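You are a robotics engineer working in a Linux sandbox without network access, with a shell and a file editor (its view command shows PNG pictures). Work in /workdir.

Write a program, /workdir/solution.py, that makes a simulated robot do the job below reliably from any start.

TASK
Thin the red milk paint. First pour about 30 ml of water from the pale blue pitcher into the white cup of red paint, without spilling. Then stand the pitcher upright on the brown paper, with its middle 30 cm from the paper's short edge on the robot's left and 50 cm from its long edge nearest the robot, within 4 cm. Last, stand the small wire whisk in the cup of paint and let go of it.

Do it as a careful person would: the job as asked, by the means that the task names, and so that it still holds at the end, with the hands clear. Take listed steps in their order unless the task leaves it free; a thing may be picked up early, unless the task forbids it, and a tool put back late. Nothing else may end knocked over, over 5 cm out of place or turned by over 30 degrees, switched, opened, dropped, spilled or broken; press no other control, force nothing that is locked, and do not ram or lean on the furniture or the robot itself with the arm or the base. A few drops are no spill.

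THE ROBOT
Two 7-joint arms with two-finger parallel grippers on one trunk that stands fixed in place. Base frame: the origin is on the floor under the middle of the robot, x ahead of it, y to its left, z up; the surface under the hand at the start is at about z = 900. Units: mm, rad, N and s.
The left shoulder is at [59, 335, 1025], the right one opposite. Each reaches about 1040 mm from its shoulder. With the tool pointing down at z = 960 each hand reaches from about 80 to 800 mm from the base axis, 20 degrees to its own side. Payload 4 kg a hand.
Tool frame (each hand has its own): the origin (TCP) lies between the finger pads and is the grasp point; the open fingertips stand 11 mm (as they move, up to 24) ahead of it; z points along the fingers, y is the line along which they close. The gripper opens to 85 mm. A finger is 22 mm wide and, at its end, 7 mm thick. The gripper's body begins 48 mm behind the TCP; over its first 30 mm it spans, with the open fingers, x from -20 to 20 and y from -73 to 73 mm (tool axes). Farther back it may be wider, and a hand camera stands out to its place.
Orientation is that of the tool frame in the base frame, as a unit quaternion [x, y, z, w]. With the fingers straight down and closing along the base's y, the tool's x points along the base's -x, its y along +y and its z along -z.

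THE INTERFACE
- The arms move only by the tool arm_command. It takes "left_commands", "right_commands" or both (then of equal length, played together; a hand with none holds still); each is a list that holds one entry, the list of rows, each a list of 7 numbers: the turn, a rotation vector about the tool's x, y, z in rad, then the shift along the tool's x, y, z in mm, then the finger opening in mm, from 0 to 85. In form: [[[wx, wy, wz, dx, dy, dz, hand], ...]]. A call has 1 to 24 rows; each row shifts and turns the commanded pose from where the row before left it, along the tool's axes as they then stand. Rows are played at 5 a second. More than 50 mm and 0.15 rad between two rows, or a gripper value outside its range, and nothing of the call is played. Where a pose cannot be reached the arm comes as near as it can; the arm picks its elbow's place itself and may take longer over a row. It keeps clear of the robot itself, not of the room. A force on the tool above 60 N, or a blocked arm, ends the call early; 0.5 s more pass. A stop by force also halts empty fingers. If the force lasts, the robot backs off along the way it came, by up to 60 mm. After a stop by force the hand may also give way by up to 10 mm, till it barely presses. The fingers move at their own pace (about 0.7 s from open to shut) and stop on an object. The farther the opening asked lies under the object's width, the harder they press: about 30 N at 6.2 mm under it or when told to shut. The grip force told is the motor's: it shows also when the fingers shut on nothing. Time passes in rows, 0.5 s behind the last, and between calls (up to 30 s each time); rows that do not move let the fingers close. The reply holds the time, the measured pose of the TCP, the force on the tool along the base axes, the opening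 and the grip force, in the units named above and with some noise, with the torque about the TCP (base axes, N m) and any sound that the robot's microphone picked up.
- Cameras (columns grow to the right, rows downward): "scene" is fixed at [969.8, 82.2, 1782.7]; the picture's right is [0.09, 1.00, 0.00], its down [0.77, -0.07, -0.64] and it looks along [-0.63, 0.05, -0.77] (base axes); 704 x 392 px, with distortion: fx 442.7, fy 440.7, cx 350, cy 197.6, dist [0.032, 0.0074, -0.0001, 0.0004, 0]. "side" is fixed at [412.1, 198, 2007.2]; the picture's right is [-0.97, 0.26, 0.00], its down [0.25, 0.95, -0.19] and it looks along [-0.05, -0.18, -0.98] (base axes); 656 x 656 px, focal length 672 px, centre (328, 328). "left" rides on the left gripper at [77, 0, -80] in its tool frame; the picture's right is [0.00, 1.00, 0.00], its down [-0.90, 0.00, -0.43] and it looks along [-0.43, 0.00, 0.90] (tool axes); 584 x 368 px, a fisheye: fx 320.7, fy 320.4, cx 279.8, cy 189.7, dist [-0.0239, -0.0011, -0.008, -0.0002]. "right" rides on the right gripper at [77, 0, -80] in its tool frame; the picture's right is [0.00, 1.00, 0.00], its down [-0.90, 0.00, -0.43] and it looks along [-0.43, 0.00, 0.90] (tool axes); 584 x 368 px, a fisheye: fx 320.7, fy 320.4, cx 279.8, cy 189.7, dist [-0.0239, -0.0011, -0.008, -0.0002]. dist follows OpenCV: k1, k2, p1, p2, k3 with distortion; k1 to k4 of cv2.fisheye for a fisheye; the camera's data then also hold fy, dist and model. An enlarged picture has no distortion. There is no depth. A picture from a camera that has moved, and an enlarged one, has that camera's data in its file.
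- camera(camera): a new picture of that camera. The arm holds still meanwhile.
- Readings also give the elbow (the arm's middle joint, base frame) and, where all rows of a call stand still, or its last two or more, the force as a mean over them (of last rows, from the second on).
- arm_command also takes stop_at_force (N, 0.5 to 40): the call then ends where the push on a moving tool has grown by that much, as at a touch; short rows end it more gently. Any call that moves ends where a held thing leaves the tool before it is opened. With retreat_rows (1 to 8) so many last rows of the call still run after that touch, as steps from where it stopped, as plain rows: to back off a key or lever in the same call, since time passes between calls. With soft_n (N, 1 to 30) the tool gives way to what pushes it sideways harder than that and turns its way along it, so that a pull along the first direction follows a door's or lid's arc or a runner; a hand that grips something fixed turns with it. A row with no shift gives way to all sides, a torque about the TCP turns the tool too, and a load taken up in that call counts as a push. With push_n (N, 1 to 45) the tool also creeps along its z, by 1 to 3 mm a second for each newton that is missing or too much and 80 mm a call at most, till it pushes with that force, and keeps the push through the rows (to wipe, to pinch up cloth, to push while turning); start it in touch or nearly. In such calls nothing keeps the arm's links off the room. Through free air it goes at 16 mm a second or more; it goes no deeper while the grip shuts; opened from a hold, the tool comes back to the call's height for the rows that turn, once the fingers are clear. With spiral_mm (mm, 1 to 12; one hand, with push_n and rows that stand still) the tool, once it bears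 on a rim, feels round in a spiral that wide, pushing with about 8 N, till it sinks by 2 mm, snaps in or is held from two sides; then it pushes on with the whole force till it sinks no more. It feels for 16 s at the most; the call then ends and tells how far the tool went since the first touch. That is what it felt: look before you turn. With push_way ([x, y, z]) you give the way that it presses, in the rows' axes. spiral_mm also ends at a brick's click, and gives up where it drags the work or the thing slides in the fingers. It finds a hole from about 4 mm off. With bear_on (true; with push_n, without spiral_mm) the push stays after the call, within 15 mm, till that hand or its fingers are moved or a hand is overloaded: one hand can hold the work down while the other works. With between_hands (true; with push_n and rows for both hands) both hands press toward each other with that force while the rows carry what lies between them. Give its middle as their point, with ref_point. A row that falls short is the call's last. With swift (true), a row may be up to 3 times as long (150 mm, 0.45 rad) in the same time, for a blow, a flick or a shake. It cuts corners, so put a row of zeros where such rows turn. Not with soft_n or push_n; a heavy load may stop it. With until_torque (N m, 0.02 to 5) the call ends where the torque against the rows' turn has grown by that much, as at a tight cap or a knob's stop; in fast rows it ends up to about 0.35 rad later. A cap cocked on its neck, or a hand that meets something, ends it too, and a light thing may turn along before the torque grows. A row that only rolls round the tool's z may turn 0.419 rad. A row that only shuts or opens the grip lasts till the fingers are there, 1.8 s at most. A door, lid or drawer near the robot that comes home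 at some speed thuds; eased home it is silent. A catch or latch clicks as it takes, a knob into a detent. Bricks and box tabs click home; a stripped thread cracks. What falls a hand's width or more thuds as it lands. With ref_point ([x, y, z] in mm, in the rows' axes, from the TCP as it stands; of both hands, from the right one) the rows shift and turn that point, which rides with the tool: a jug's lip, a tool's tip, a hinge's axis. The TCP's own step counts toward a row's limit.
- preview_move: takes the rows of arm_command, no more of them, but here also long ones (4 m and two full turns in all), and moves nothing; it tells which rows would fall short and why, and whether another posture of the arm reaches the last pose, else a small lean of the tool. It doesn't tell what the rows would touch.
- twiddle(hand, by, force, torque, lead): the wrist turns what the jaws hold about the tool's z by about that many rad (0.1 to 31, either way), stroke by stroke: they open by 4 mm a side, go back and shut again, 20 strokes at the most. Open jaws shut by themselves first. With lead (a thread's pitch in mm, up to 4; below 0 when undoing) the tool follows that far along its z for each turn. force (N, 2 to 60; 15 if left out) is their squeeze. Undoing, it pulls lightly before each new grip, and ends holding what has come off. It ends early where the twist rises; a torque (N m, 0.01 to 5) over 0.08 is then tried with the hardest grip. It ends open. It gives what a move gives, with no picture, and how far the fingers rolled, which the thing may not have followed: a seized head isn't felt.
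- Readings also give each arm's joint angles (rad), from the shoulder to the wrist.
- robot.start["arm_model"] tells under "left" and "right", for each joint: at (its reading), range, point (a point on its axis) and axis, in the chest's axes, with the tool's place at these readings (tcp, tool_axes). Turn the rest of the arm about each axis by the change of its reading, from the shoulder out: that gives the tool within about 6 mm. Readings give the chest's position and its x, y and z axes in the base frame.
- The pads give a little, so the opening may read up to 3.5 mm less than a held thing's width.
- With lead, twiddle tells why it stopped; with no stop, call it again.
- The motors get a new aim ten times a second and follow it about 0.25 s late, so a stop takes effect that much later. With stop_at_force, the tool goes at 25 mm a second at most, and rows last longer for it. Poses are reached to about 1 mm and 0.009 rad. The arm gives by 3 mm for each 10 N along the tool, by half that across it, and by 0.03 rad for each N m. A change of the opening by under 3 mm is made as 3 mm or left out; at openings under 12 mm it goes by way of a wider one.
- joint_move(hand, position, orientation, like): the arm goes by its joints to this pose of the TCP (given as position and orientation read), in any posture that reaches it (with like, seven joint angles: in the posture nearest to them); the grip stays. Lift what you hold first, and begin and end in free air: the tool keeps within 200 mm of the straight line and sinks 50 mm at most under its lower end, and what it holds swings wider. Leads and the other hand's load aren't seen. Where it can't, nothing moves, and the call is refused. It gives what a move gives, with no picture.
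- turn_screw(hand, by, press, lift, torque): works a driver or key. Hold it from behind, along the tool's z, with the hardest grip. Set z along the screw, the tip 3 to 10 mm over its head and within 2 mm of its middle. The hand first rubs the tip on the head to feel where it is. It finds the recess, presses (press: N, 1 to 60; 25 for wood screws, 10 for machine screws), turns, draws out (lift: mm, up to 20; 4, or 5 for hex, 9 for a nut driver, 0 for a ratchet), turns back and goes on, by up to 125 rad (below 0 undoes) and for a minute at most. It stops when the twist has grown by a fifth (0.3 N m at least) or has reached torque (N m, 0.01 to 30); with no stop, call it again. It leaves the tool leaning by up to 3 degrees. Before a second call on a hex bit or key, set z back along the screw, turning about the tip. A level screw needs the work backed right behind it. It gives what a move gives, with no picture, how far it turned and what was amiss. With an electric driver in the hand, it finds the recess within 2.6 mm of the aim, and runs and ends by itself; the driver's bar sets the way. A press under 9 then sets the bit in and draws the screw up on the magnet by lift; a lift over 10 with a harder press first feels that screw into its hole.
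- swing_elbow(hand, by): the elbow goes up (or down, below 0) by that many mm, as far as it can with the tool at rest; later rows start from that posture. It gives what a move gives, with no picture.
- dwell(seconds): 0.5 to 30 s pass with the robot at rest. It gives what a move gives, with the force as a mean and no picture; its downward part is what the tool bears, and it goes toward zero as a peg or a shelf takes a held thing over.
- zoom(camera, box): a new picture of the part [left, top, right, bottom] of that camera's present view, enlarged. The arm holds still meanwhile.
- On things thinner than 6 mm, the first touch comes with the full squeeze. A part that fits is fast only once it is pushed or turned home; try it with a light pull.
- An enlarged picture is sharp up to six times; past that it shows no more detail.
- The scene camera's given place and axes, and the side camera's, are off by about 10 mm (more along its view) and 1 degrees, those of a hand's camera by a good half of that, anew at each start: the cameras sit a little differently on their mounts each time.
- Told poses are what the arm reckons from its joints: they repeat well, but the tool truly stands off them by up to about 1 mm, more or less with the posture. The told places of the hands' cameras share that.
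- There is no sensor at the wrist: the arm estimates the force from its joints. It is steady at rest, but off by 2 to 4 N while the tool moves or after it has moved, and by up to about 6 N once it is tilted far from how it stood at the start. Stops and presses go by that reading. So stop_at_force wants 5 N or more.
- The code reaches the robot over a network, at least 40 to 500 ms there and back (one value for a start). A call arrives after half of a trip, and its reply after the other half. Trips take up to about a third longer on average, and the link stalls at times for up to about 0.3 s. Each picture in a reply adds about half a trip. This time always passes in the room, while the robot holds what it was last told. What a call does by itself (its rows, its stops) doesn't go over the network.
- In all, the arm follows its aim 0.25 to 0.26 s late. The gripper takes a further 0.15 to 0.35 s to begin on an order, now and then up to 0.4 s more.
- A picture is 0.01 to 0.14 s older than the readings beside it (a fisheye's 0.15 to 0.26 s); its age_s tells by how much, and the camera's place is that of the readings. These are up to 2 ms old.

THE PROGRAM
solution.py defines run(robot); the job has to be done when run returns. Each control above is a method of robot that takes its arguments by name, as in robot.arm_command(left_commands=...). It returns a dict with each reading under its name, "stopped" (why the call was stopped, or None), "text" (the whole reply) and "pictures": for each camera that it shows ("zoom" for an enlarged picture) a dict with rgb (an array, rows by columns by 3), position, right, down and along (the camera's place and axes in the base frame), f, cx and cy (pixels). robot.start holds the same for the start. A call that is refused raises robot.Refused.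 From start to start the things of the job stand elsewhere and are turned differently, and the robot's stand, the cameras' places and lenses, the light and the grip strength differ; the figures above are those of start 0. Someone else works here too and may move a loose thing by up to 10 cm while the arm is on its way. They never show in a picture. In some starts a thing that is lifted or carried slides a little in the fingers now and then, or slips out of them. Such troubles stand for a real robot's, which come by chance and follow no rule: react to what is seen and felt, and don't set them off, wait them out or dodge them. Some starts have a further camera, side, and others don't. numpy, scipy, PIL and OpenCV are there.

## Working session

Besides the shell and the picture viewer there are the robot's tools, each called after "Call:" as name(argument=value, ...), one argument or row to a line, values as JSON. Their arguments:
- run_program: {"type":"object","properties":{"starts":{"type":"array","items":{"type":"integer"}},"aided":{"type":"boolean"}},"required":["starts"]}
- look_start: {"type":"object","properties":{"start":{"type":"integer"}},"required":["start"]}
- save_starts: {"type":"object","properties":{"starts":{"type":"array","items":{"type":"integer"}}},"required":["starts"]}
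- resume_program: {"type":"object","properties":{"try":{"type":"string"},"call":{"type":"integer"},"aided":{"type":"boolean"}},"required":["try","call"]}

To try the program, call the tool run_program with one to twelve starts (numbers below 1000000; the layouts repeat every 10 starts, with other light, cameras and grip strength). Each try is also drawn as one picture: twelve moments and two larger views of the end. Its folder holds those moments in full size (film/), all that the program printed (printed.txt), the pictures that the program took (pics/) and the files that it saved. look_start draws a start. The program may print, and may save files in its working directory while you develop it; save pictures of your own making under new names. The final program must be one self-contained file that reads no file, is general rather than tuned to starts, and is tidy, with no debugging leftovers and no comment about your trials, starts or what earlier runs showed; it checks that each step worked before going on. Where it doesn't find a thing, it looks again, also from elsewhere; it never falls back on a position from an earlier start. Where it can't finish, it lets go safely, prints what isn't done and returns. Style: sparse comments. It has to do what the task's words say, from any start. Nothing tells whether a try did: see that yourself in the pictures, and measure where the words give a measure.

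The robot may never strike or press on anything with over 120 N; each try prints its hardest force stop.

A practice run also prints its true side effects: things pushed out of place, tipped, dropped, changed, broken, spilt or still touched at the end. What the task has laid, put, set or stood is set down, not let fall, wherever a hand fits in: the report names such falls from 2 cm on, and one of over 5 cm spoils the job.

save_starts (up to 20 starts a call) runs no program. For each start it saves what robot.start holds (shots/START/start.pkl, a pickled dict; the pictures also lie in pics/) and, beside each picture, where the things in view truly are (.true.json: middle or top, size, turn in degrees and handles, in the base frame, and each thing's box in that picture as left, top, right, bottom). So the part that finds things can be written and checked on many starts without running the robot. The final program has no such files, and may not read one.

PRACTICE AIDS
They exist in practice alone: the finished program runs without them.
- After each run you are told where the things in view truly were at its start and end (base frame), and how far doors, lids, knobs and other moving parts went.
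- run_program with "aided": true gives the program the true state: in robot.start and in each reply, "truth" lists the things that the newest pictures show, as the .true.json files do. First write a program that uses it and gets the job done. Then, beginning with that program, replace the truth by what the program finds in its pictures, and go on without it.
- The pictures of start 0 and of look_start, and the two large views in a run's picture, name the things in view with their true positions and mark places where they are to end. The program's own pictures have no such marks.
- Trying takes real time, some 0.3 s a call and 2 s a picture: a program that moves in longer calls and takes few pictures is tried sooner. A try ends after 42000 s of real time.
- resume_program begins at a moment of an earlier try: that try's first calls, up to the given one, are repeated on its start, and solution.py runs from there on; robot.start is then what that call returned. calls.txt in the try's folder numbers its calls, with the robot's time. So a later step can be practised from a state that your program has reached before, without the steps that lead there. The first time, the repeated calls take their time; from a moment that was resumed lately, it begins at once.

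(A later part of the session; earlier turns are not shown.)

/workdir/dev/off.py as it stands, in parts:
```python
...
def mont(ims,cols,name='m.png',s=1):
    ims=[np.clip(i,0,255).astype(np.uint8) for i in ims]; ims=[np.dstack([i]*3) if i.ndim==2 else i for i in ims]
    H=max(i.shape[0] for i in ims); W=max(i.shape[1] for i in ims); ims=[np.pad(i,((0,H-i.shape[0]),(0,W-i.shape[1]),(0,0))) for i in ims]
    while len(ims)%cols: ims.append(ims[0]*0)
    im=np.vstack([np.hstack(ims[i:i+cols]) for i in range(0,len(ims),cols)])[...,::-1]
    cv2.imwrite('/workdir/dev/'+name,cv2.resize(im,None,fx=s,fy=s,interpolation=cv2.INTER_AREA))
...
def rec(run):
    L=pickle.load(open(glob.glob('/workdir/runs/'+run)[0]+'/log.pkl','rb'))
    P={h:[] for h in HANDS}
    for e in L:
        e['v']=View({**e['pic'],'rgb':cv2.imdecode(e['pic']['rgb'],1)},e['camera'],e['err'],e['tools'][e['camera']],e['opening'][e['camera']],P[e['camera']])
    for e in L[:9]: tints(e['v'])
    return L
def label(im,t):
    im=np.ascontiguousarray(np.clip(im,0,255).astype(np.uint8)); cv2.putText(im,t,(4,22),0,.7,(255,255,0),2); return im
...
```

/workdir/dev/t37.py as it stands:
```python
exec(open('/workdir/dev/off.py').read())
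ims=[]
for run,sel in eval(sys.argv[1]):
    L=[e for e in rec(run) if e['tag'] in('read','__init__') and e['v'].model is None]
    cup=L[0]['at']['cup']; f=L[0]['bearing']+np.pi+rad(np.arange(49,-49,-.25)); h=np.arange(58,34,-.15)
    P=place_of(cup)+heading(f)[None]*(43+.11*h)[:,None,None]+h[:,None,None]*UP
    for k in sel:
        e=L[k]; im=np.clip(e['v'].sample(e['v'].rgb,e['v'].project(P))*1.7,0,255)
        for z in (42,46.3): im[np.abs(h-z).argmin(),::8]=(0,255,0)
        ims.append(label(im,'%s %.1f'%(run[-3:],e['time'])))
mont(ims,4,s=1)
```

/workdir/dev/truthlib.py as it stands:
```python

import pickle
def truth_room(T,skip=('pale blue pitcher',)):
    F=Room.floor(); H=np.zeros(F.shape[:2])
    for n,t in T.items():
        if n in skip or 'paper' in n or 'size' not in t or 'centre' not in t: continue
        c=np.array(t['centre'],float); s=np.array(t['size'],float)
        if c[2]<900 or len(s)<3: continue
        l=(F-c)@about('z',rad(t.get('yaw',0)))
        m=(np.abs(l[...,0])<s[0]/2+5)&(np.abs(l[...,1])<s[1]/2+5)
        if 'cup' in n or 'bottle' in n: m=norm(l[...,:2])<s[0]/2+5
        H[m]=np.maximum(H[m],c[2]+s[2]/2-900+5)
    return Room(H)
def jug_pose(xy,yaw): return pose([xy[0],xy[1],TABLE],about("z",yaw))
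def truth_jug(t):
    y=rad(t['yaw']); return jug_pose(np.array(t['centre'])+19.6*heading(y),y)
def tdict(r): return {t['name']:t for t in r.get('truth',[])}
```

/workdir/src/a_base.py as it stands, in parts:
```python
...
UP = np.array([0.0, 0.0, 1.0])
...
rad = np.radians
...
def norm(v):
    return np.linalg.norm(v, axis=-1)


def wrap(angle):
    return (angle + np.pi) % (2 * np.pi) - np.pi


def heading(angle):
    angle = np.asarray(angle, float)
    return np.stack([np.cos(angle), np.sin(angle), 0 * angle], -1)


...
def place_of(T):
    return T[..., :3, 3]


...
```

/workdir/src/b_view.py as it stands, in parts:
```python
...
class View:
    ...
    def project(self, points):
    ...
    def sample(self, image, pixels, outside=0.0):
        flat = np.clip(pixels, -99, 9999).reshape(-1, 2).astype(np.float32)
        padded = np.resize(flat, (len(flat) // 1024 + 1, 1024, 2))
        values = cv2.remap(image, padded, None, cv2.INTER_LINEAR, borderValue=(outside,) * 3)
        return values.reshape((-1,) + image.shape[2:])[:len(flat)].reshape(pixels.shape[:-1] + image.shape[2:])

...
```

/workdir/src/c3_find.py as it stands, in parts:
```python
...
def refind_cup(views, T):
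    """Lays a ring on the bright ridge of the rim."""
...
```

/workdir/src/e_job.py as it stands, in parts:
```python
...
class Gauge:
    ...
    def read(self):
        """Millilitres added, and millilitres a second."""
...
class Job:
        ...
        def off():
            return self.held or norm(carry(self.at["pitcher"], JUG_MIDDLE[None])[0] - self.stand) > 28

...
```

```bash
cd /workdir; cat dev/off.py; cat dev/t38.py; cat dev/t31.py; cat dev/lm.py
```

```text
import pickle,sys,time,glob
for f in sorted(glob.glob('/workdir/src/[a-d]*.py')): exec(compile(open(f).read(),f,'exec'))
def load(n):
    V,T,S=pickle.load(open(f'/workdir/runs/013_start{n}/survey.pkl','rb'))
    err={h:np.zeros(6) for h in HANDS}
    P={h:[] for h in HANDS}
    return [View(p,h,err[h],t,o,P[h]) for h,p,t,o in V],T,S,err
def mont(ims,cols,name='m.png',s=1):
    ims=[np.clip(i,0,255).astype(np.uint8) for i in ims]; ims=[np.dstack([i]*3) if i.ndim==2 else i for i in ims]
    H=max(i.shape[0] for i in ims); W=max(i.shape[1] for i in ims); ims=[np.pad(i,((0,H-i.shape[0]),(0,W-i.shape[1]),(0,0))) for i in ims]
    while len(ims)%cols: ims.append(ims[0]*0)
    im=np.vstack([np.hstack(ims[i:i+cols]) for i in range(0,len(ims),cols)])[...,::-1]
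    cv2.imwrite('/workdir/dev/'+name,cv2.resize(im,None,fx=s,fy=s,interpolation=cv2.INTER_AREA))
def cal(n):
    V,T,S,err=load(n); E=pickle.load(open('/workdir/dev/errs.pkl','rb'))[n]
    for h in HANDS: err[h][:]=E[h]
    return V,T,S
exec(open('/workdir/dev/truthlib.py').read())
def rec(run):
    L=pickle.load(open(glob.glob('/workdir/runs/'+run)[0]+'/log.pkl','rb'))
    P={h:[] for h in HANDS}
    for e in L:
        e['v']=View({**e['pic'],'rgb':cv2.imdecode(e['pic']['rgb'],1)},e['camera'],e['err'],e['tools'][e['camera']],e['opening'][e['camera']],P[e['camera']])
    for e in L[:9]: tints(e['v'])
    return L
def label(im,t):
    im=np.ascontiguousarray(np.clip(im,0,255).astype(np.uint8)); cv2.putText(im,t,(4,22),0,.7,(255,255,0),2); return im
def draw(im,v,T,shape,col=(255,0,0)):
    pts,_=outline(v,T,shape)
    for p in v.project(carry(T,pts)).clip(-9,2000): cv2.circle(im,tuple(p.astype(int)),1,col,-1)
    return im
exec(open('/workdir/dev/off.py').read()); exec(open('/workdir/src/e_job.py').read())
rng=np.random.default_rng(1)
class Sim:
    def __init__(s,rtt):
        s.rtt=rtt; s.now={'time':0.}; s.t=0; s.th=s.cmd=38.; s.ths=rng.uniform(62,71); s.tau=rng.uniform(3.5,7); s.V=0; s.H=[(-9,0)]; s.wake=None; s.early=rng.uniform(0,3); s.rate=0; s.fast=0; s.surge=rng.uniform(1,3.5); s.last=0; s.noise=rng.choice([.7,1.5,3]); s.n=0
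    def run(s,T):
        for _ in range(int(T/.02+.5)):
            s.t+=.02; s.cmd+=s.rate*.02; d=(s.cmd-s.th)*.02/.25; s.th+=d
            E=15*(s.th-s.ths)-s.V; s.fast+=(d*s.surge if E>0 else 0); s.fast=max(s.fast,0); q=max(E,0)/s.tau+s.fast/.4; s.fast-=s.fast/.4*.02; s.V+=q*.02; s.H.append((s.t,s.V))
            if q>.3: s.last=s.t
            if s.wake is None and s.th>s.ths-s.early: s.wake=s.t
    def half(s): s.run(s.rtt*.5*(1+rng.exponential(.25))+(.3*rng.random() if rng.random()<.03 else 0))
    def tip(s,to,speed):
        s.half(); n=int(np.ceil(abs(rad(to-s.cmd))/speed+1e-9)); s.rate=(to-s.cmd)/(n*.2); s.run(n*.2); s.rate=0; s.cmd=to; s.run(.5); s.now['time']=s.t; s.half()
    def wait(s,T): s.half(); s.run(T); s.now['time']=s.t; s.half()
    def zoom(s,*a):
        s.n+=1; s.half(); s.now['time']=s.t; v=np.interp(s.t-.55,*zip(*s.H))+(0 if s.wake is None else -(9 if s.t-s.wake<.8 else 4)+rng.normal()*s.noise); s.half(); s.half(); s.run(.06); return v
paint_levels=lambda v,*a:np.full(11,v/ML_PER_MM)
def ginit(g,body,*a): g.body=body; g.hand=g.box=g.cup=g.facing=None; g.base=np.zeros(11); g.readings=[(-1,0.)]
Gauge.__init__=ginit
def tip(j,yaw,tilt,speed): j.tilt=tilt; j.body.tip(np.degrees(tilt),speed)
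Job.tip=tip; Job.move=lambda *a,**k:None
for rtt in (.05,.15,.3,.5):
    R=[]
    for k in range(120):
        j=Job.__new__(Job); j.body=Sim(rtt); j.poured=0; j.held='pitcher'; j.at={'cup':np.eye(4)}; j.grip=np.eye(4); j.worker=j.holder=0; j.hold=Ways(bearing=0); j.meter(0.); R.append((j.body.V,j.body.last-j.body.wake,j.body.n,j.poured-j.body.V))
    R=np.array(R); print(rtt,np.percentile(R[:,0],[0,5,50,95,100]).round(1),'awake',R[:,1].mean().round(1),'pics',R[:,2].mean().round(),R[:,3].mean().round(1))
exec(open('/workdir/dev/off.py').read())
ims=[]
sel=eval(sys.argv[3]) if len(sys.argv)>3 else range(1,12)
for n in sys.argv[1].split(','):
    fs=sorted(glob.glob('/workdir/runs/%s/film/*.png'%n)); F=[cv2.GaussianBlur(cv2.imread(f)[...,::-1].astype(np.float32),(0,0),1.5) for f in fs]
    for k in sel:
        f,im=fs[k],F[k]
        d=np.log(im+5)-np.log(F[0]+5); d=d[...,0]-d[...,1]; d-=np.median(d); ims.append(label(np.dstack([128+2500*d]*3),n[-3:]+' '+f[-8:-4]))
mont(ims,int(sys.argv[4]) if len(sys.argv)>4 else len(sel),s=float(sys.argv[2]))
exec(open('/workdir/dev/off.py').read())
ims=[]
for run in sys.argv[1].split(','):
  for i,e in enumerate(rec(run)):
    tag,t,cam=e['tag'],e['time'],e['camera']
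    if eval(sys.argv[4]):
        v=e['v']; im=label(v.rgb,'%d %s %.0f'%(i,tag,t))
        if e['held']=='pitcher' and len(sys.argv)>5: draw(im,v,e['tools']['left']@inv(e['grip']),JUG)
        s=min(584/im.shape[1],368/im.shape[0]); ims.append(cv2.resize(im,None,fx=s,fy=s,interpolation=cv2.INTER_AREA))
mont(ims,int(sys.argv[2]),s=float(sys.argv[3])); print(len(ims))
```

```bash
cd /workdir; cat > dev/t39.py <<'E'
exec(open('/workdir/dev/off.py').read())
# where the cup's rim is in each picture of the log, relative to the planned place
for run in sys.argv[1].split(','):
    L=rec(run); o=''
    for i,e in enumerate(L):
        v=e['v']
        if i<9 or v.model is None or 'cup' not in e['at']: continue
        c=e['at']['cup']
        if norm(v.eye-place_of(c))>330: continue
        T=refind_cup([v],c)
        if T is not None: o+=' | %d %s %s %.0f %s'%(i,e['tag'][:5],e['camera'][0],e['time'],(place_of(T)-place_of(c))[:2].round(0).astype(int))
    print(run[-3:],o)
E
python3 dev/t39.py 035_start131,035_start132,035_start134,035_start139,035_start130; ls runs/035_start131/film; cat runs/035_start131/printed.txt | head; tail -32 runs/035_start131/calls.txt | tr '\n' '|'
```

```text
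131  | 9 confi r 77 [ 1 -1] | 10 confi r 79 [-1  2] | 22 __ini r 182 [3 1] | 43 stand l 272 [ -5 -13]
132  | 9 confi r 74 [0 0] | 10 confi r 76 [1 1] | 17 __ini r 133 [ 2 -1] | 39 stand l 215 [-7 -6]
134  | 9 confi r 77 [1 1] | 10 confi r 79 [0 1] | 17 __ini r 146 [1 0] | 40 stand l 250 [ 3 -5]
139  | 9 confi r 65 [0 1] | 10 confi r 67 [1 0] | 15 see_g l 112 [ 1 -3] | 17 __ini r 119 [1 2] | 42 stand l 204 [-5 -3]
130  | 9 confi r 67 [0 2] | 10 confi r 69 [0 1] | 17 __ini r 126 [1 2] | 35 confi l 185 [0 1] | 37 stand l 216 [0 0]
00_0s.png
01_28s.png
02_49s.png
03_76s.png
04_92s.png
05_113s.png
06_136s.png
07_163s.png
08_192s.png
09_214s.png
10_255s.png
11_294s.png
121 214.0 s arm_command|122 214.2 s camera|123 216.6 s arm_command|124 218.7 s arm_command|125 220.1 s arm_command|126 221.6 s arm_command|127 223.9 s arm_command|128 224.1 s camera|129 225.9 s arm_command|130 226.1 s zoom|131 236.3 s joint_move|132 238.1 s arm_command|133 239.5 s arm_command|134 239.6 s camera|135 241.1 s arm_command|136 241.3 s camera|137 244.6 s arm_command|138 246.1 s arm_command|139 247.7 s arm_command|140 249.4 s arm_command|141 254.8 s arm_command|142 258.0 s arm_command|143 260.3 s arm_command|144 261.7 s arm_command|145 263.2 s arm_command|146 264.8 s arm_command|147 268.3 s arm_command|148 270.1 s arm_command|149 271.8 s arm_command|150 271.9 s camera|151 282.4 s joint_move|152 294.3 s joint_move|
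```

```bash
cd /workdir; ls -t dev | head -40 | tr '\n' ' '; echo; ls -t runs | head -70 | tr '\n' ' '; cat dev/build.sh; ls *.py exp* 2>/dev/null
```

```text
t39.py sum2.sh m.png t38.py rec.py t36.py t37.py m1.png t35.py x2.py t34.py t33.py xb.sh x1.py x0.py t22.py t32.py t31.py t30.py t27.py t29.py t28.py joblib.py rooms2.pkl t26.py t25.py off.py t24.py t23.py lm.py show.sh build.sh t21.py t20.py rooms.pkl t19.py truthlib.py t18.py t17.py t16.py 
035_start137 035_start131 035_start138 035_start134 035_start132 035_start136 035_start139 035_start135 035_start130 035_start133 034_start122 034_start123 034_start124 034_start127 034_start121 034_start128 034_start126 034_start125 034_start120 034_start129 033_start52 033_start42 033_start72 033_start112 033_start22 033_start12 033_start32 033_start82 033_start92 033_start62 033_start2 033_start102 032_start32 032_start82 032_start112 032_start52 032_start22 032_start12 032_start92 032_start62 032_start42 032_start102 032_start2 032_start72 030_start114 030_start117 030_start112 030_start118 030_start115 030_start111 030_start119 030_start116 030_start113 030_start110 029_start108 029_start105 029_start54 029_start107 029_start101 029_start104 029_start102 029_start109 029_start106 029_start100 029_start103 028_start0 028_start8 028_start2 027_start14 027_start74 #!/bin/sh
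# build.sh dry|wet|final
cd /workdir; cat src/[a-e]*.py > solution.py
[ "$1" = dry ] && { echo "DRY=True"; cat dev/rec.py; } >> solution.py
[ "$1" = wet ] && { echo "DRY=False"; cat dev/rec.py; } >> solution.py
python3 -m py_compile solution.py && wc -l solution.py
solution.py
```

```bash
cd /workdir; cat dev/xb.sh dev/x2.py; echo ----; cat dev/x1.py | head -50; echo ----; cat dev/t33.py dev/t34.py
```

```text
#!/bin/sh
# xb.sh layout experiment.py variants
cd /workdir; cat src/[a-e]*.py dev/x0.py $2 > solution.py
python - "$1" >> solution.py <<'P'
import pickle,sys,zlib,base64,numpy as np
at,stand,H=pickle.load(open('/workdir/dev/rooms2.pkl','rb'))[100+int(sys.argv[1])]
print('AT=',{k:v.tolist() for k,v in at.items()}); print('STAND=',stand.tolist()); print('HMAP=',base64.b64encode(zlib.compress(H.astype(np.uint8).tobytes())))
P
python dev/mkvar.py "$3" >> solution.py; python -m py_compile solution.py
DEFAULT=dict(touches=7,dip=6,gentle=True,letgo=True,release=None,soon=False,film=False)
def state(j):
    f=j.body.force(j.holder); c=TRUTH['paint cup']; return 'Fz%.0f z=%.1f cup %d,%d/%d'%(f[2]-j.unloaded,j.body.tool(j.holder)[2,3],*c['centre'][:2],c['yaw'])
def experiment(j,V):
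    b=j.body
    j.hold_cup(one_hold(j,-120,8)); say('pressed')
    def plan(ways,whisk):
        ways=dips(b.arms['left'],ways,whisk,j.at['cup'],j.room('left','whisk')); return ways(handle_clears(ways.handle,j.hold.bearing))
    way=j.planned('whisk',plan); say('whisk',D(way.handle),D(way.roll),b.opening('left'))
    j.move('left',way.path[:-1]@j.grip,22); fine=Fine(j); say('ready',state(j))
    at=lambda above: whisk_in_cup(j.at['cup'],way.handle,way.roll,above)@j.grip
    def shot(tag):
        v=View(b.robot.start['pictures']['scene'],'scene',np.zeros(6),np.eye(4),0,[]); box=v.box_round(place_of(j.at['cup'])[None]+25*UP,50)
        p=b.call('zoom',camera='scene',box=[int(x) for x in box])['pictures']['zoom']; LOG.append((b.now['time'],tag,cv2.imencode('.png',np.ascontiguousarray(p['rgb']))[1]))
    R=[]
    for k in range(V['touches']):
        if V['film'] and k==0: shot('before')
        j.move('left',[at(31)],10)
        if V['film'] and k==0:
            for _ in range(4): shot('in')
        j.move('left',[at(60)],10); b.wait(5); R.append(fine.read())
    say('touches',*R)
    if not V['dip']: return
    end=at(0)
    if V['gentle']:
        Rw=about('z',way.handle+np.pi)@about('y',rad(37.5))@about('x',way.roll); end=pose(place_of(j.at['cup'])+20.5*UP-26*heading(way.handle)-Rw@WHISK_HEAD,Rw)@j.grip
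    j.move('left',[at(12),end],V['dip'],turn=.03); say('dip',b.force('left'),TRUTH['mini whisk']['centre'])
    if not V['letgo']:
        for _ in range(4): b.wait(2); say('held',fine.read())
        return
    j.held=None; b.set_fingers('left',22); a=fine.read(); say('open',a,TRUTH['mini whisk']['centre'])
    if not V['soon']:
        j.withdraw('left',70); say('away',fine.read(),TRUTH['mini whisk']['centre'])
        for _ in range(3): b.wait(3); say('waited',fine.read())
    if V['release']:
        b.shift(j.holder,14*UP,V['release']); say('lifted',state(j))
        if V['soon']: j.withdraw('left',70)
        b.wait(5); say('end',state(j))
----
DEFAULT=dict(force=19,pitch=8,lean=0,bear=True,bearing=-120,release='old',touches=4)
def bear(j,force,lean,rows=4):
    b=j.body; h=j.holder; way=-UP*np.cos(lean)-heading(j.hold.bearing)*np.sin(lean)
    b.call('arm_command',**{h+'_commands':[[[0,0,0,0,0,0,b.asked[h]]]*rows]},push_n=float(np.clip(force-j.f0@way,1,45)),push_way=(way@axes_of(b.tool(h))).tolist(),bear_on=True)
def state(j):
    f=j.body.force(j.holder)-j.f0; c=TRUTH['paint cup']; return 'F r%.0f t%.0f z%.0f z=%.1f cup %d,%d/%d'%(f@heading(j.hold.bearing),f@heading(j.hold.bearing+np.pi/2),f[2],j.body.tool(j.holder)[2,3],*c['centre'][:2],c['yaw'])
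def experiment(j,V):
    b=j.body; lean=rad(V['lean']); stain(j,'start')
    def press():
        j.f0=b.force(j.holder); j.fine=Fine(j); say('over')
        for _ in range(24):
            f=(b.force(j.holder)-j.f0)[2]
            if f>V['force']-2: break
            b.shift(j.holder,-1.5*UP-(f>4)*heading(j.hold.bearing)*np.tan(lean)*1.5,2)
        say('pressed',state(j))
        if V['bear']: bear(j,V['force'],lean); b.wait(1); say('bear',state(j))
    j.press=press
    j.hold_cup(one_hold(j,V['bearing'],V['pitch']))
    def plan(ways,whisk):
        ways=dips(b.arms['left'],ways,whisk,j.at['cup'],j.room('left','whisk')); return ways(handle_clears(ways.handle,j.hold.bearing))
    way=j.planned('whisk',plan); stain(j,'taken'); say('whisk',D(way.handle),D(way.roll),b.opening('left'))
    j.move('left',way.path[:-1]@j.grip,22); fine=Fine(j); say('ready',state(j))
    at=lambda above: whisk_in_cup(j.at['cup'],way.handle,way.roll,above)@j.grip
    for k in range(V['touches']):
        j.move('left',[at(31)],10); a=fine.read(); j.move('left',[at(60)],10); b.wait(4); say('touch',a,fine.read(),state(j)); stain(j,'touch')
    j.move('left',[at(0)],6); b.wait(4); say('dip',fine.read(),state(j)); stain(j,'dip')
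    j.held=None; b.set_fingers('left',25); j.withdraw('left',70); b.wait(4); say('let go',fine.read(),state(j)); b.wait(10); say('waited',fine.read()); stain(j,'let go')
    if V['release']=='fade':
        for f in(12,7,3): bear(j,f,lean,8); say('fade',state(j))
    b.shift(j.holder,14*UP,1 if V['release']!='slow' else .4); say('lifted',state(j)); b.wait(5); say('end',state(j)); stain(j,'end')
----
exec(open('/workdir/dev/off.py').read())
ims=[]
for n in sys.argv[1].split(','):
    L=[(t,g,cv2.GaussianBlur(cv2.imdecode(p,1).astype(np.float32),(0,0),1.2)) for t,g,p in pickle.load(open('/workdir/runs/%s/log.pkl'%n,'rb')) if g!='gauge']
    for t,g,im in L[int(sys.argv[3]):]:
        d=np.log(im+5)-np.log(L[0][2]+5); d=d[...,0]-d[...,1]; d-=np.median(d); ims.append(label(np.dstack([60+1200*d]*3),'%s %s %.0f'%(n[9:],g,t)))
mont(ims,len(L)-int(sys.argv[3]),s=float(sys.argv[2]))
exec(open('/workdir/dev/off.py').read())
np.set_printoptions(linewidth=200,suppress=True,precision=2)
def amounts(run,cup,show=False):
    n=int(run.split('start')[1]); S=pickle.load(open('/workdir/shots/%d/start.pkl'%n,'rb'))
    v=View(S['pictures']['scene'],'scene',np.zeros(6),np.eye(4),0,[])
    L=[(t,g,cv2.GaussianBlur(cv2.imdecode(p,1).astype(np.float32),(0,0),1.)) for t,g,p in pickle.load(open('/workdir/runs/%s/log.pkl'%run,'rb')) if g!='gauge']
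    r=np.arange(0,600,4.)+2; P=np.r_[cup,TABLE]+r[:,None,None]*heading(rad(np.arange(0,360,2.))); px=v.project(P)
    ok=(px>2).all(-1)&(px<v.size-2).all(-1)&(P[...,0]>185)&(P[...,0]<875)&(P[...,1]<300)
    A=np.log(v.sample(L[0][2],px)+5); ref=np.median(A[ok&(r[:,None]<300)],0); ok&=(np.abs((A-ref)[...,0]-(A-ref)[...,2])<.1)&(np.abs(A-ref)[...,1]<.4)
    out=[]
    for t,g,im in L[1:]:
        d=np.log(v.sample(im,px)+5)-A; m=ok&(np.abs(d[...,1]-np.median(d[...,1][ok]))<.3); e=d[...,0]-d[...,1]
        prof=np.array([np.median(e[i][m[i]]) if m[i].sum()>8 else np.nan for i in range(len(r))]); good=~np.isnan(prof)&(r>70); prof=np.interp(r,r[good],prof[good]); prof-=np.median(prof[r>480])
        prof[np.abs(prof)<.006]=0; out.append('%s %.1f'%(g,(prof*2*np.pi*r*4)[r<480].sum()/3000))
        if show: print((prof[15:110:2]*100).round().astype(int))
    print(n,*out,sep=' | ')
for run in sorted(glob.glob('/workdir/runs/'+sys.argv[1]+'*'),key=lambda s:int(s.split('start')[1])): amounts(run.split('/')[-1],eval(sys.argv[2]),len(sys.argv)>3)
```

```bash
cd /workdir; python3 dev/t37.py "[('035_start131',(0,7,8,9,10,11,12,13)),('035_start132',(0,8,9,10,11,12,13,14)),('035_start130',(0,-7,-6,-5,-4,-3,-2,-1))]"
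```

```text
(no output)
```

View /workdir/dev/m.png

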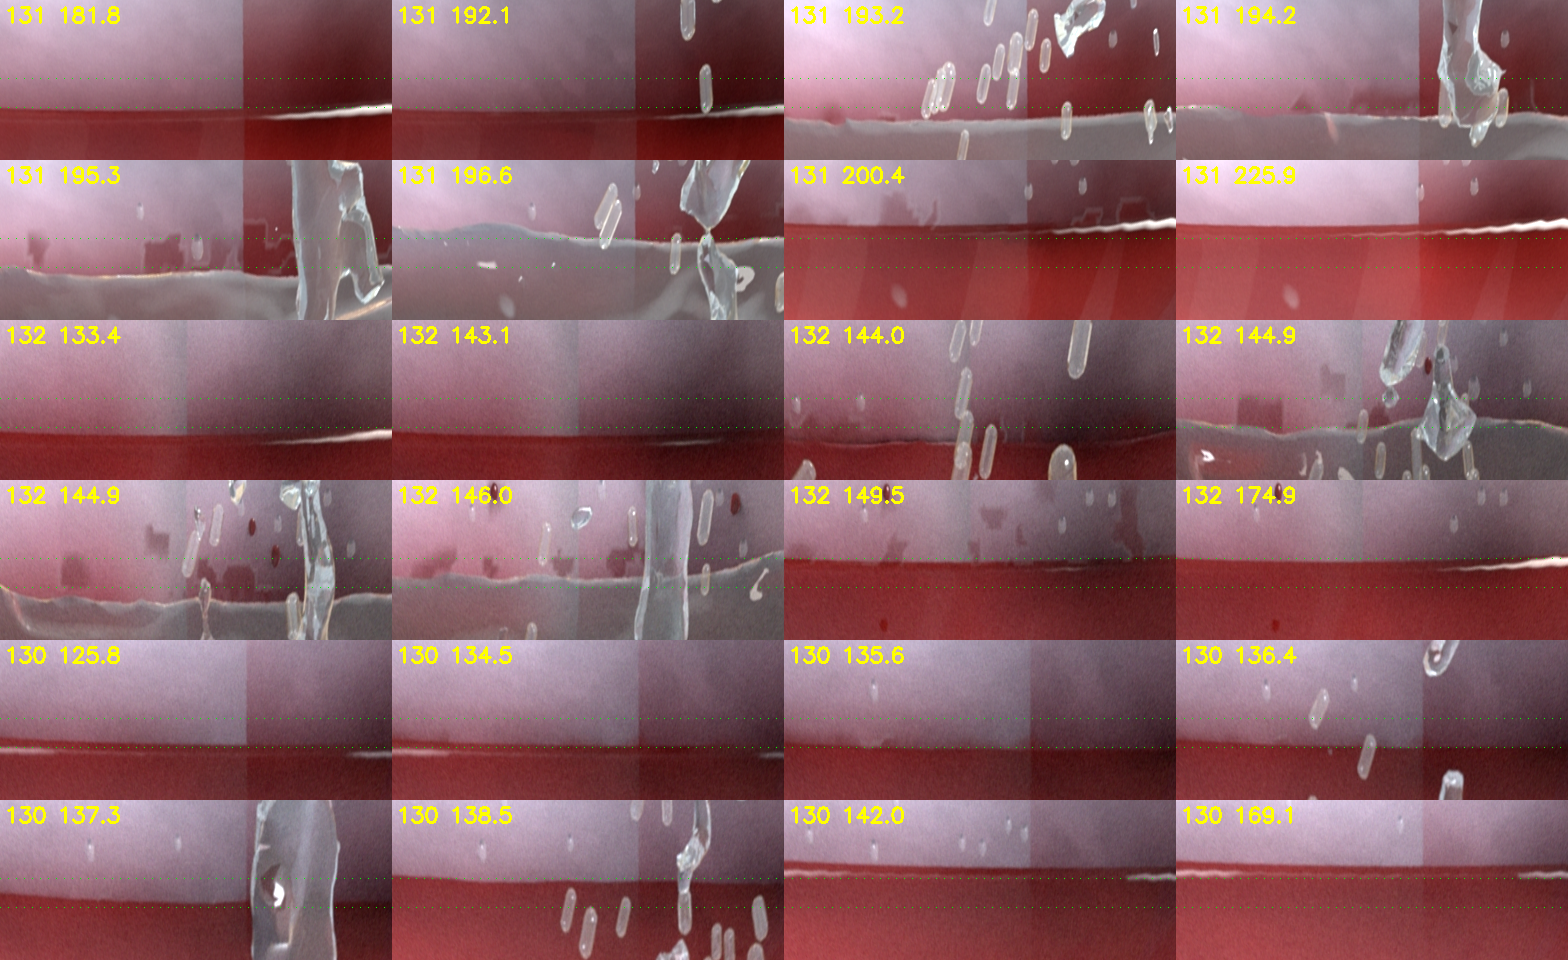

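```bash
cd /workdir; cat > dev/t40.py <<'E'
exec(open('/workdir/dev/off.py').read())
ims=[]
for run in sorted(glob.glob('/workdir/runs/'+sys.argv[1]+'/log.pkl')):
    run=run.split('/')[-2]; L=[e for e in rec(run) if e['tag'] in('read','__init__') and e['v'].model is None]
    if len(L)<8: continue
    for e in L[-7:-2]:
        im=cv2.resize(e['v'].rgb*1.3,(290,165),interpolation=cv2.INTER_AREA); ims.append(label(im,'%s %.1f'%(run[-3:],e['time'])))
mont(ims,5,s=float(sys.argv[2]))
E
python3 dev/t40.py "035_*" 1
```

```text
(no output)
```

View /workdir/dev/m.png

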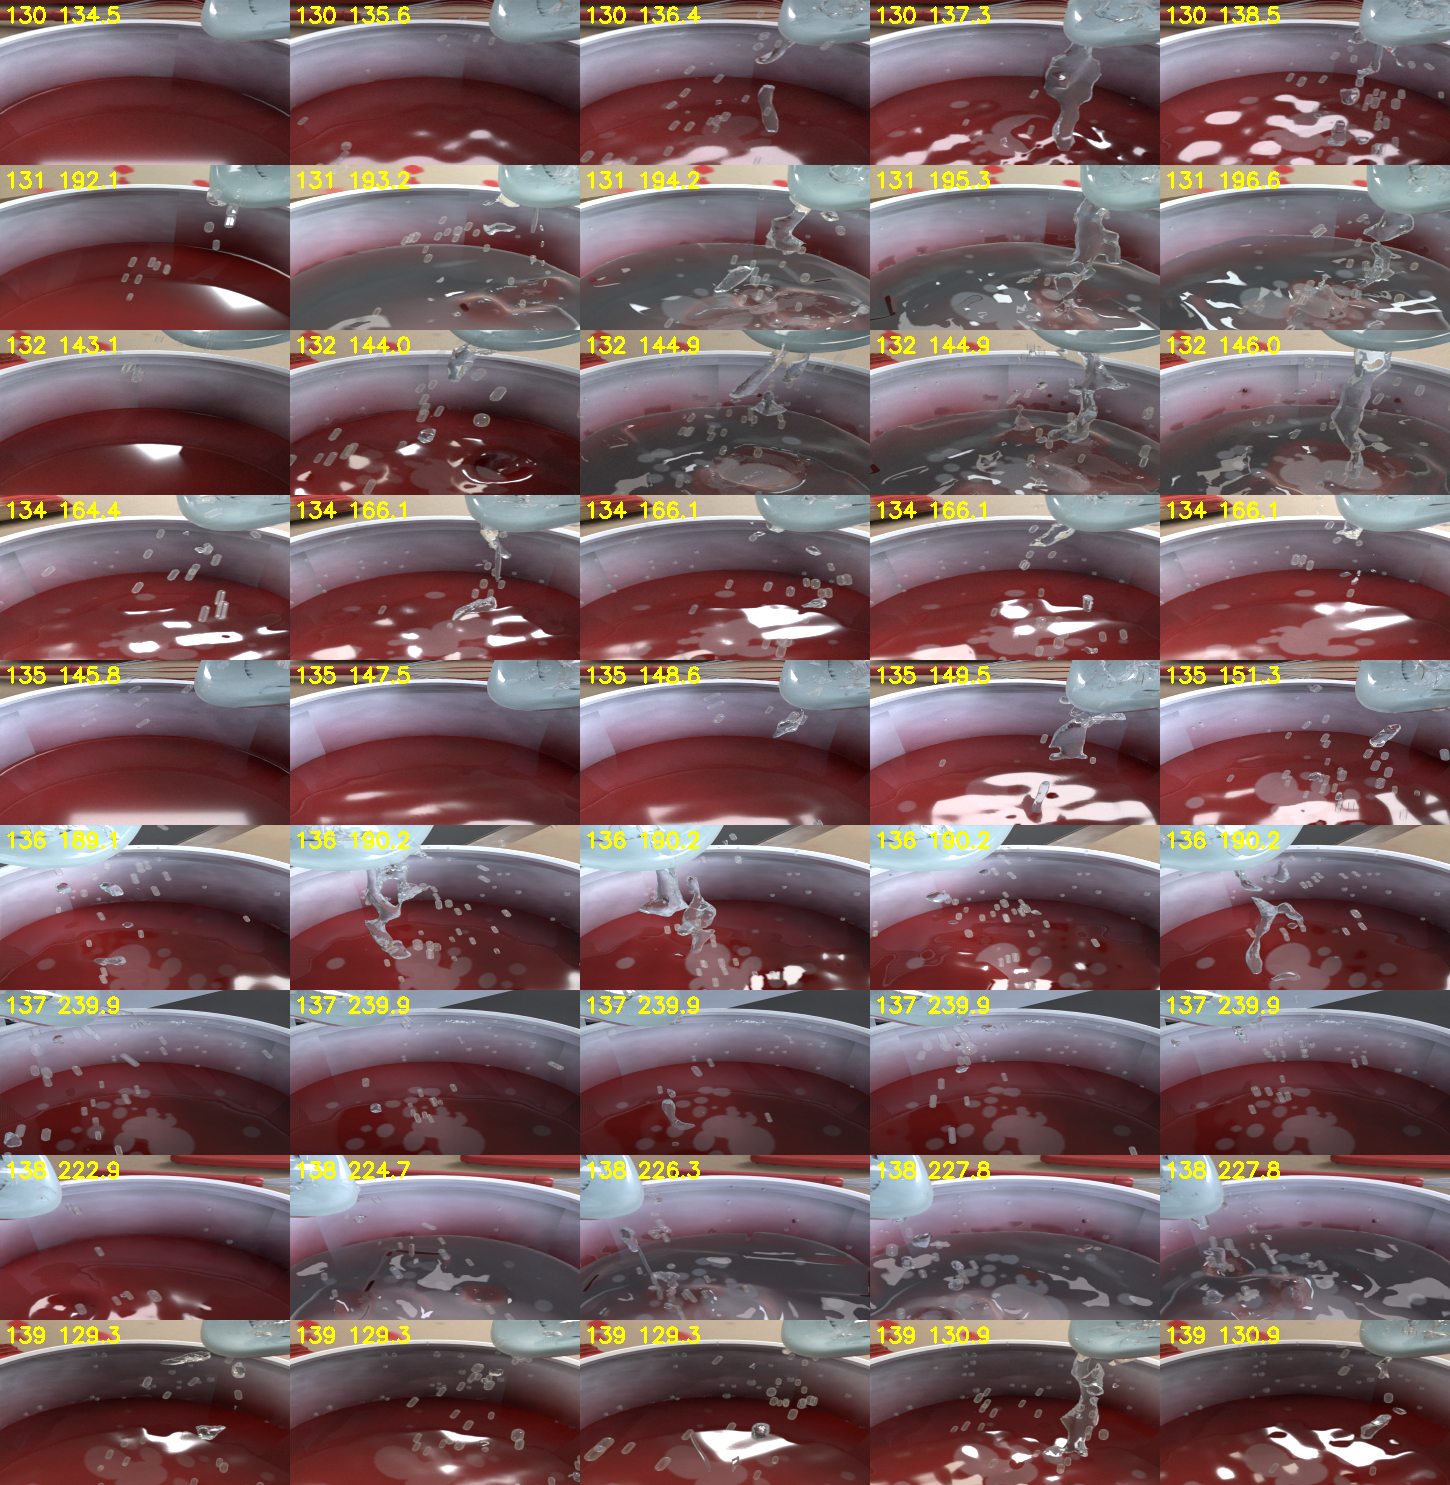

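```bash
cd /workdir; cat > dev/t40.py <<'E'
exec(open('/workdir/dev/off.py').read())
ims=[]
for run in sorted(sum([glob.glob('/workdir/runs/'+g+'/log.pkl') for g in sys.argv[1].split(',')],[]),key=lambda s:(s[-9],s)):
    run=run.split('/')[-2]
    try: L=[e for e in rec(run) if e['tag'] in('read','__init__') and e['v'].model is None]
    except Exception: continue
    if len(L)<8: continue
    e=L[-4]
    im=cv2.resize(e['v'].rgb*1.3,(220,125),interpolation=cv2.INTER_AREA); ims.append(label(im,'%s %s %d'%(run[1:3],run[9:],np.degrees(wrap(e['bearing'])))))
mont(ims,6,s=float(sys.argv[2]))
E
python3 dev/t40.py "02[3-9]_*,03[045]_*" 1; grep -h " press " runs/034*/out.txt runs/035*/out.txt | cut -c1-60 | paste - - 
```

```text
 83.0 press -90 8 [ 0.7 -3.8 18.6] 0.1	 98.0 press -80 16 [ 0.9 -2.7 17.1] -2.4
104.8 press -120 8 [ 2.5 -1.4 18.8] -0.1	175.7 press -60 8 [ 1.3 -1.8 21.8] 3.4
 86.0 press -110 16 [-1.  -1.8 17.2] -1.7	 87.2 press -100 8 [ 0.8 -3.5 19.1] -0.5
 85.6 press -50 16 [ 0.1  1.  23. ] 2.4	152.7 press -40 8 [ 3.4  0.  17.3] -0.9
154.0 press -80 8 [ 1.2  2.8 18.7] -1.1	 81.5 press -80 16 [ 0.3 -1.6 17.1] -1.9
 81.3 press -90 8 [ 2.  -5.2 33.4] 3.6	 94.8 press -110 8 [ 0.9 -0.7 29.8] -0.3
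 91.0 press -120 8 [-2.1  0.  31.2] 1.4	137.7 press -60 8 [-1.  -3.2 32.6] 1.9
 97.5 press -120 8 [-0.8  1.5 31.4] 2.0	 92.0 press -90 8 [ 8.4 -7.4 31.6] 1.8
137.2 press -50 16 [-1.6  0.2 29.6] -0.7	171.2 press -40 8 [ 1.9  1.4 31.5] 0.8
163.9 press -80 8 [ 0.2 -1.5 27.1] -2.5	 81.1 press -120 8 [ 2.3  1.4 31.1] -0.6
```

View /workdir/dev/m.png

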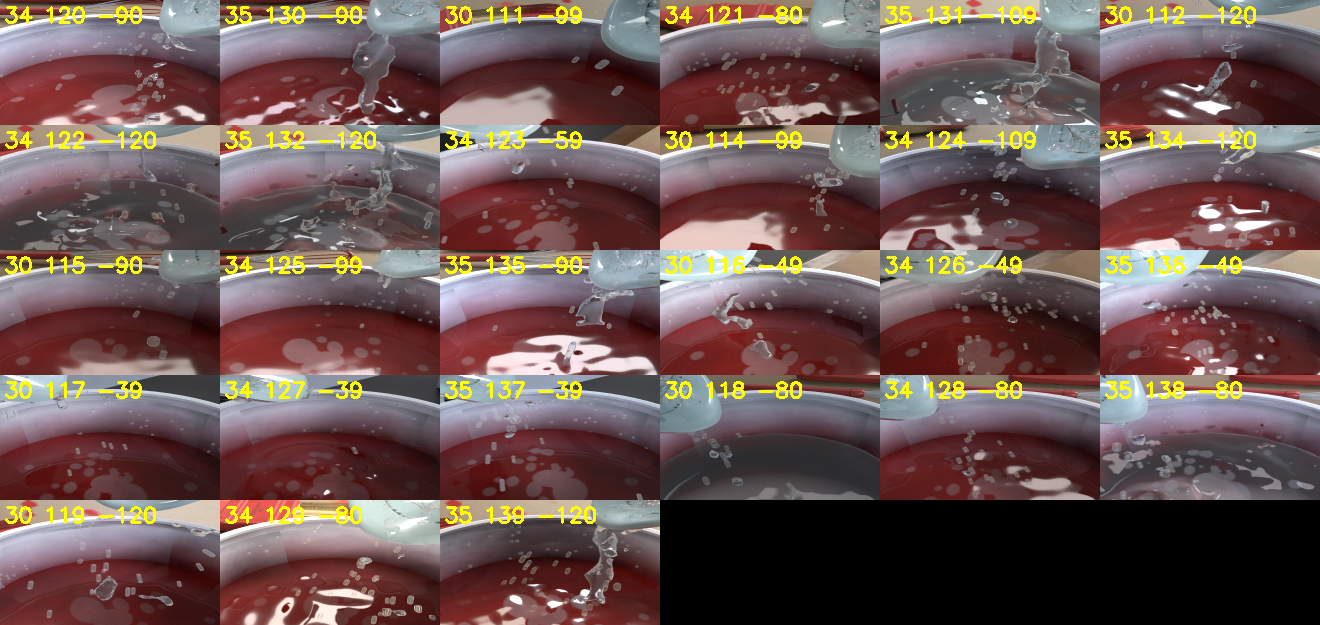

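```bash
cd /workdir; cat > dev/t41.py <<'E'
exec(open('/workdir/dev/off.py').read())
np.set_printoptions(linewidth=200,suppress=True,precision=1)
for run in sys.argv[1].split(','):
    L=[e for e in rec(run) if e['tag'] in('read','__init__') and e['v'].model is None]
    cup=L[0]['at']['cup']; f=L[0]['bearing']+np.pi+rad(np.arange(-48,49,2.)); h=np.arange(58,80,.05)
    P=place_of(cup)+heading(f)[None]*(43+.11*h)[:,None,None]+h[:,None,None]*UP
    px=L[0]['v'].project(P); R=[]
    for e in L:
        im=e['v'].sample(np.log(e['v'].rgb[...,2]+8),px); R.append(ndimage.gaussian_filter1d(im,5,axis=0,order=1,mode='nearest'))
    o=[]
    for r in R[1:]:
        c=np.array([(np.roll(r,-s,0)*R[0]).sum(0) for s in range(-40,41)]); d=(c.argmax(0)-40)*.05
        o.append('%.2f'%np.median(d))
    print(run[-3:],' '.join(o))
E
python3 dev/t41.py 034_start122,035_start131,035_start132,035_start138,035_start130,035_start134,035_start135,035_start136,035_start139,030_start112,034_start121,034_start128
```

```text
122 0.00 0.00 0.00 -0.05 -0.05 -0.05 -0.05 -0.05 -0.05 -0.05
131 0.00 0.00 0.00 0.00 0.00 0.00 0.00 0.00 0.00 0.00 0.00 0.00 -0.25
132 0.10 0.10 0.15 0.15 0.15 0.15 0.15 0.15 0.05 0.05 0.05 0.05 -0.10 -0.05
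138 0.00 0.00 0.00 0.00 0.00 0.00 0.00 0.00 0.05 -0.10
130 -0.15 -0.10 -0.10 -0.10 -0.10 -0.10 -0.10 -0.15 -0.05 -0.10 -0.05 -0.35
134 0.10 0.10 0.10 0.10 0.00 0.00 0.00 0.00 0.05 0.05 0.05 0.05 0.05 0.10 0.00
135 -0.15 -0.10 -0.05 -0.15 -0.15 -0.15 -0.15 -0.20 -0.15 -0.20 -0.15 0.00
136 0.00 0.00 0.00 0.00 0.00 0.05 0.05 0.00 0.00 0.00 0.00 0.00 0.00 0.00 0.00 0.00 0.00 0.00 0.00 0.00 0.00 0.05
139 0.00 -0.05 0.05 0.05 0.05 0.00 0.00 0.00 0.00 0.00 0.00 0.00 0.00 0.00 0.00 0.00 0.00
112 0.00 0.00 -0.05 -0.05 -0.05 -0.05 -0.05 -0.05 -0.05 -0.05 -0.05 -0.05 -0.05 -0.05 -0.05 -0.05 -0.05 -0.05 -0.05 -0.05 -0.05 -0.05 -0.05 -0.05 -0.05 -0.05 -0.05 -0.05 -0.05 -0.05 -0.05 -0.05 -0.05 -0.10 -0.10 -0.10 -0.05 -0.05 -0.10
121 -0.20 -0.25 -0.20 -0.20 -0.25 -0.20 -0.20 -0.20 -0.15
128 0.05 0.05 0.05 0.05 0.00 0.00 0.00 -0.05
```

```bash
cd /workdir; cat > dev/t42.py <<'E'
exec(open('/workdir/dev/off.py').read())
ims=[]
for run,sel in eval(sys.argv[1]):
    L=[e for e in rec(run) if e['tag'] in('read','__init__') and e['v'].model is None]
    for k in sel:
        e=L[k]; ims.append(label(cv2.resize(e['v'].rgb*1.4,(500,285),interpolation=cv2.INTER_AREA),'%s %d %.1f'%(run[-3:],k,e['time'])))
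mont(ims,int(sys.argv[2]),s=1)
E
python3 dev/t42.py "[('035_start138',(4,5,6)),('035_start132',(8,9,10)),('035_start134',(7,8,9)),('034_start122',(4,5,6))]" 3
```

```text
(no output)
```

View /workdir/dev/m.png

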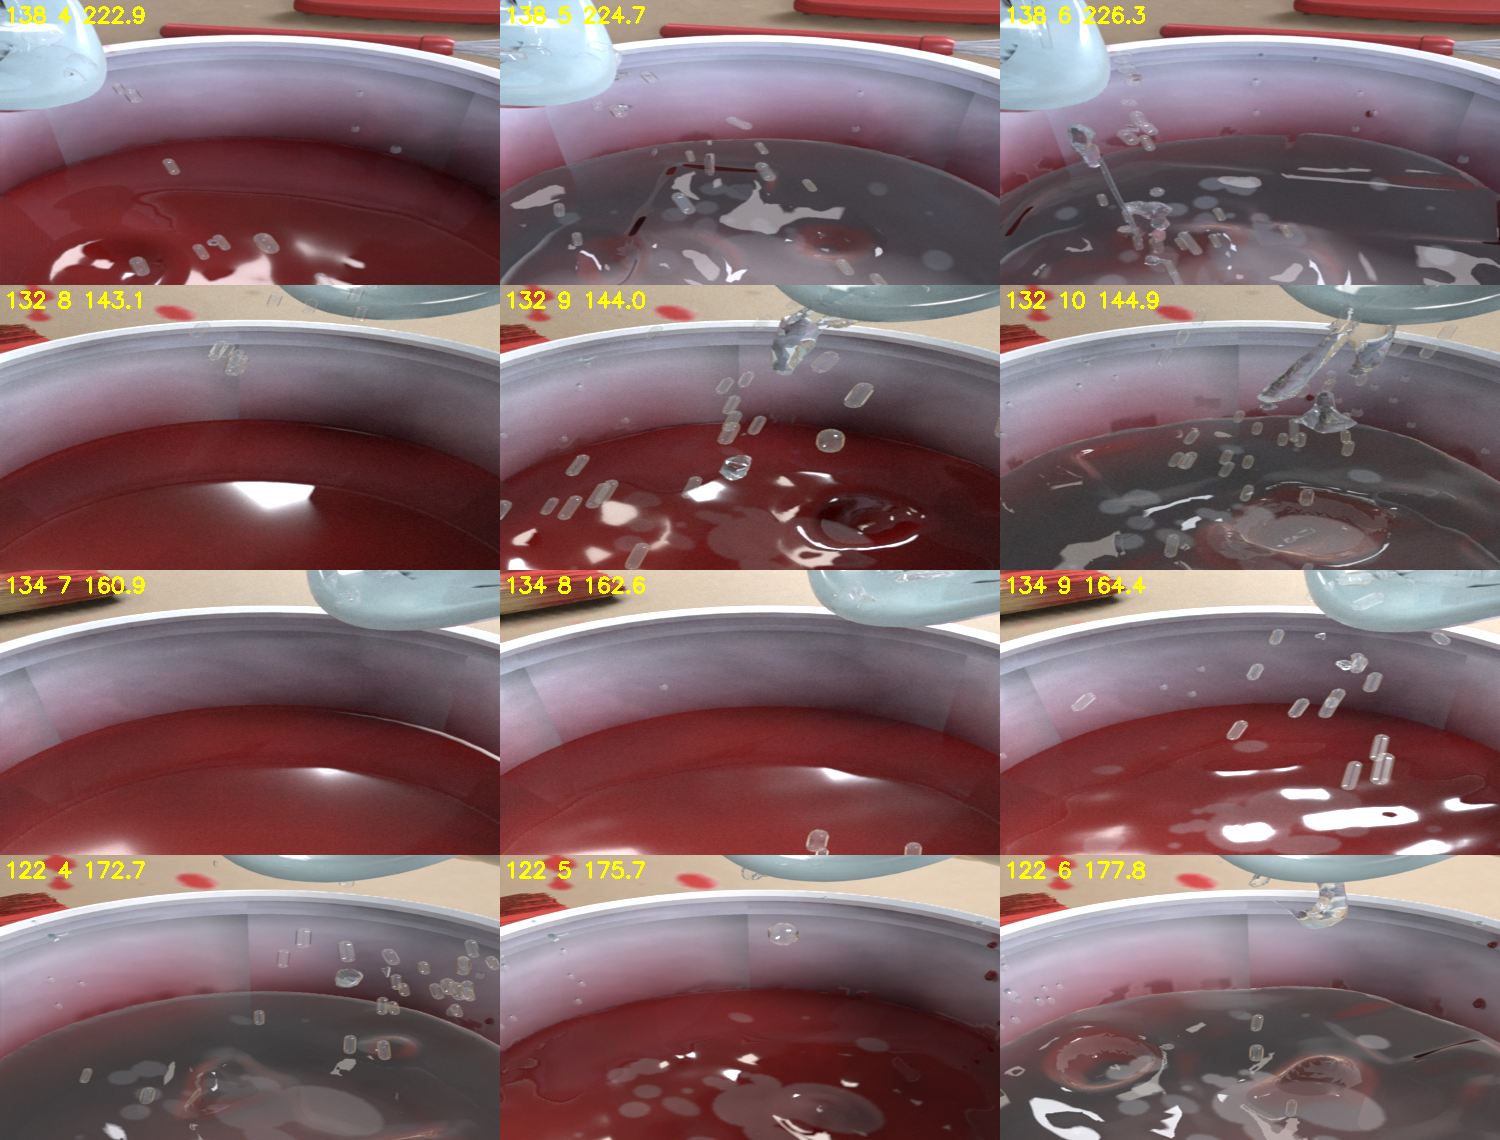

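```bash
cd /workdir; python3 dev/t31.py 035_start131,035_start132,035_start138,035_start134,035_start139,035_start130 .42 "range(7,12)"; for s in 131 132 138 134 139 130; do grep -E "FINAL|freed|way whisk" runs/035_start$s/out.txt | cut -c1-16 | tr '\n' '|'; echo; done
```

```text
225.9 FINAL ml 4|249.4 way whisk |268.3 freed real|282.4 freed real|
174.9 FINAL ml 3|191.3 way whisk |211.8 freed real|224.2 freed real|
263.8 FINAL ml 3|285.1 way whisk |300.8 freed real|308.4 freed real|
203.4 FINAL ml 3|224.4 way whisk |246.2 freed real|259.9 freed real|
160.8 FINAL ml 2|180.3 way whisk |199.7 freed real|208.9 freed real|
169.1 FINAL ml 4|193.9 way whisk |212.3 freed real|219.7 freed real|
```

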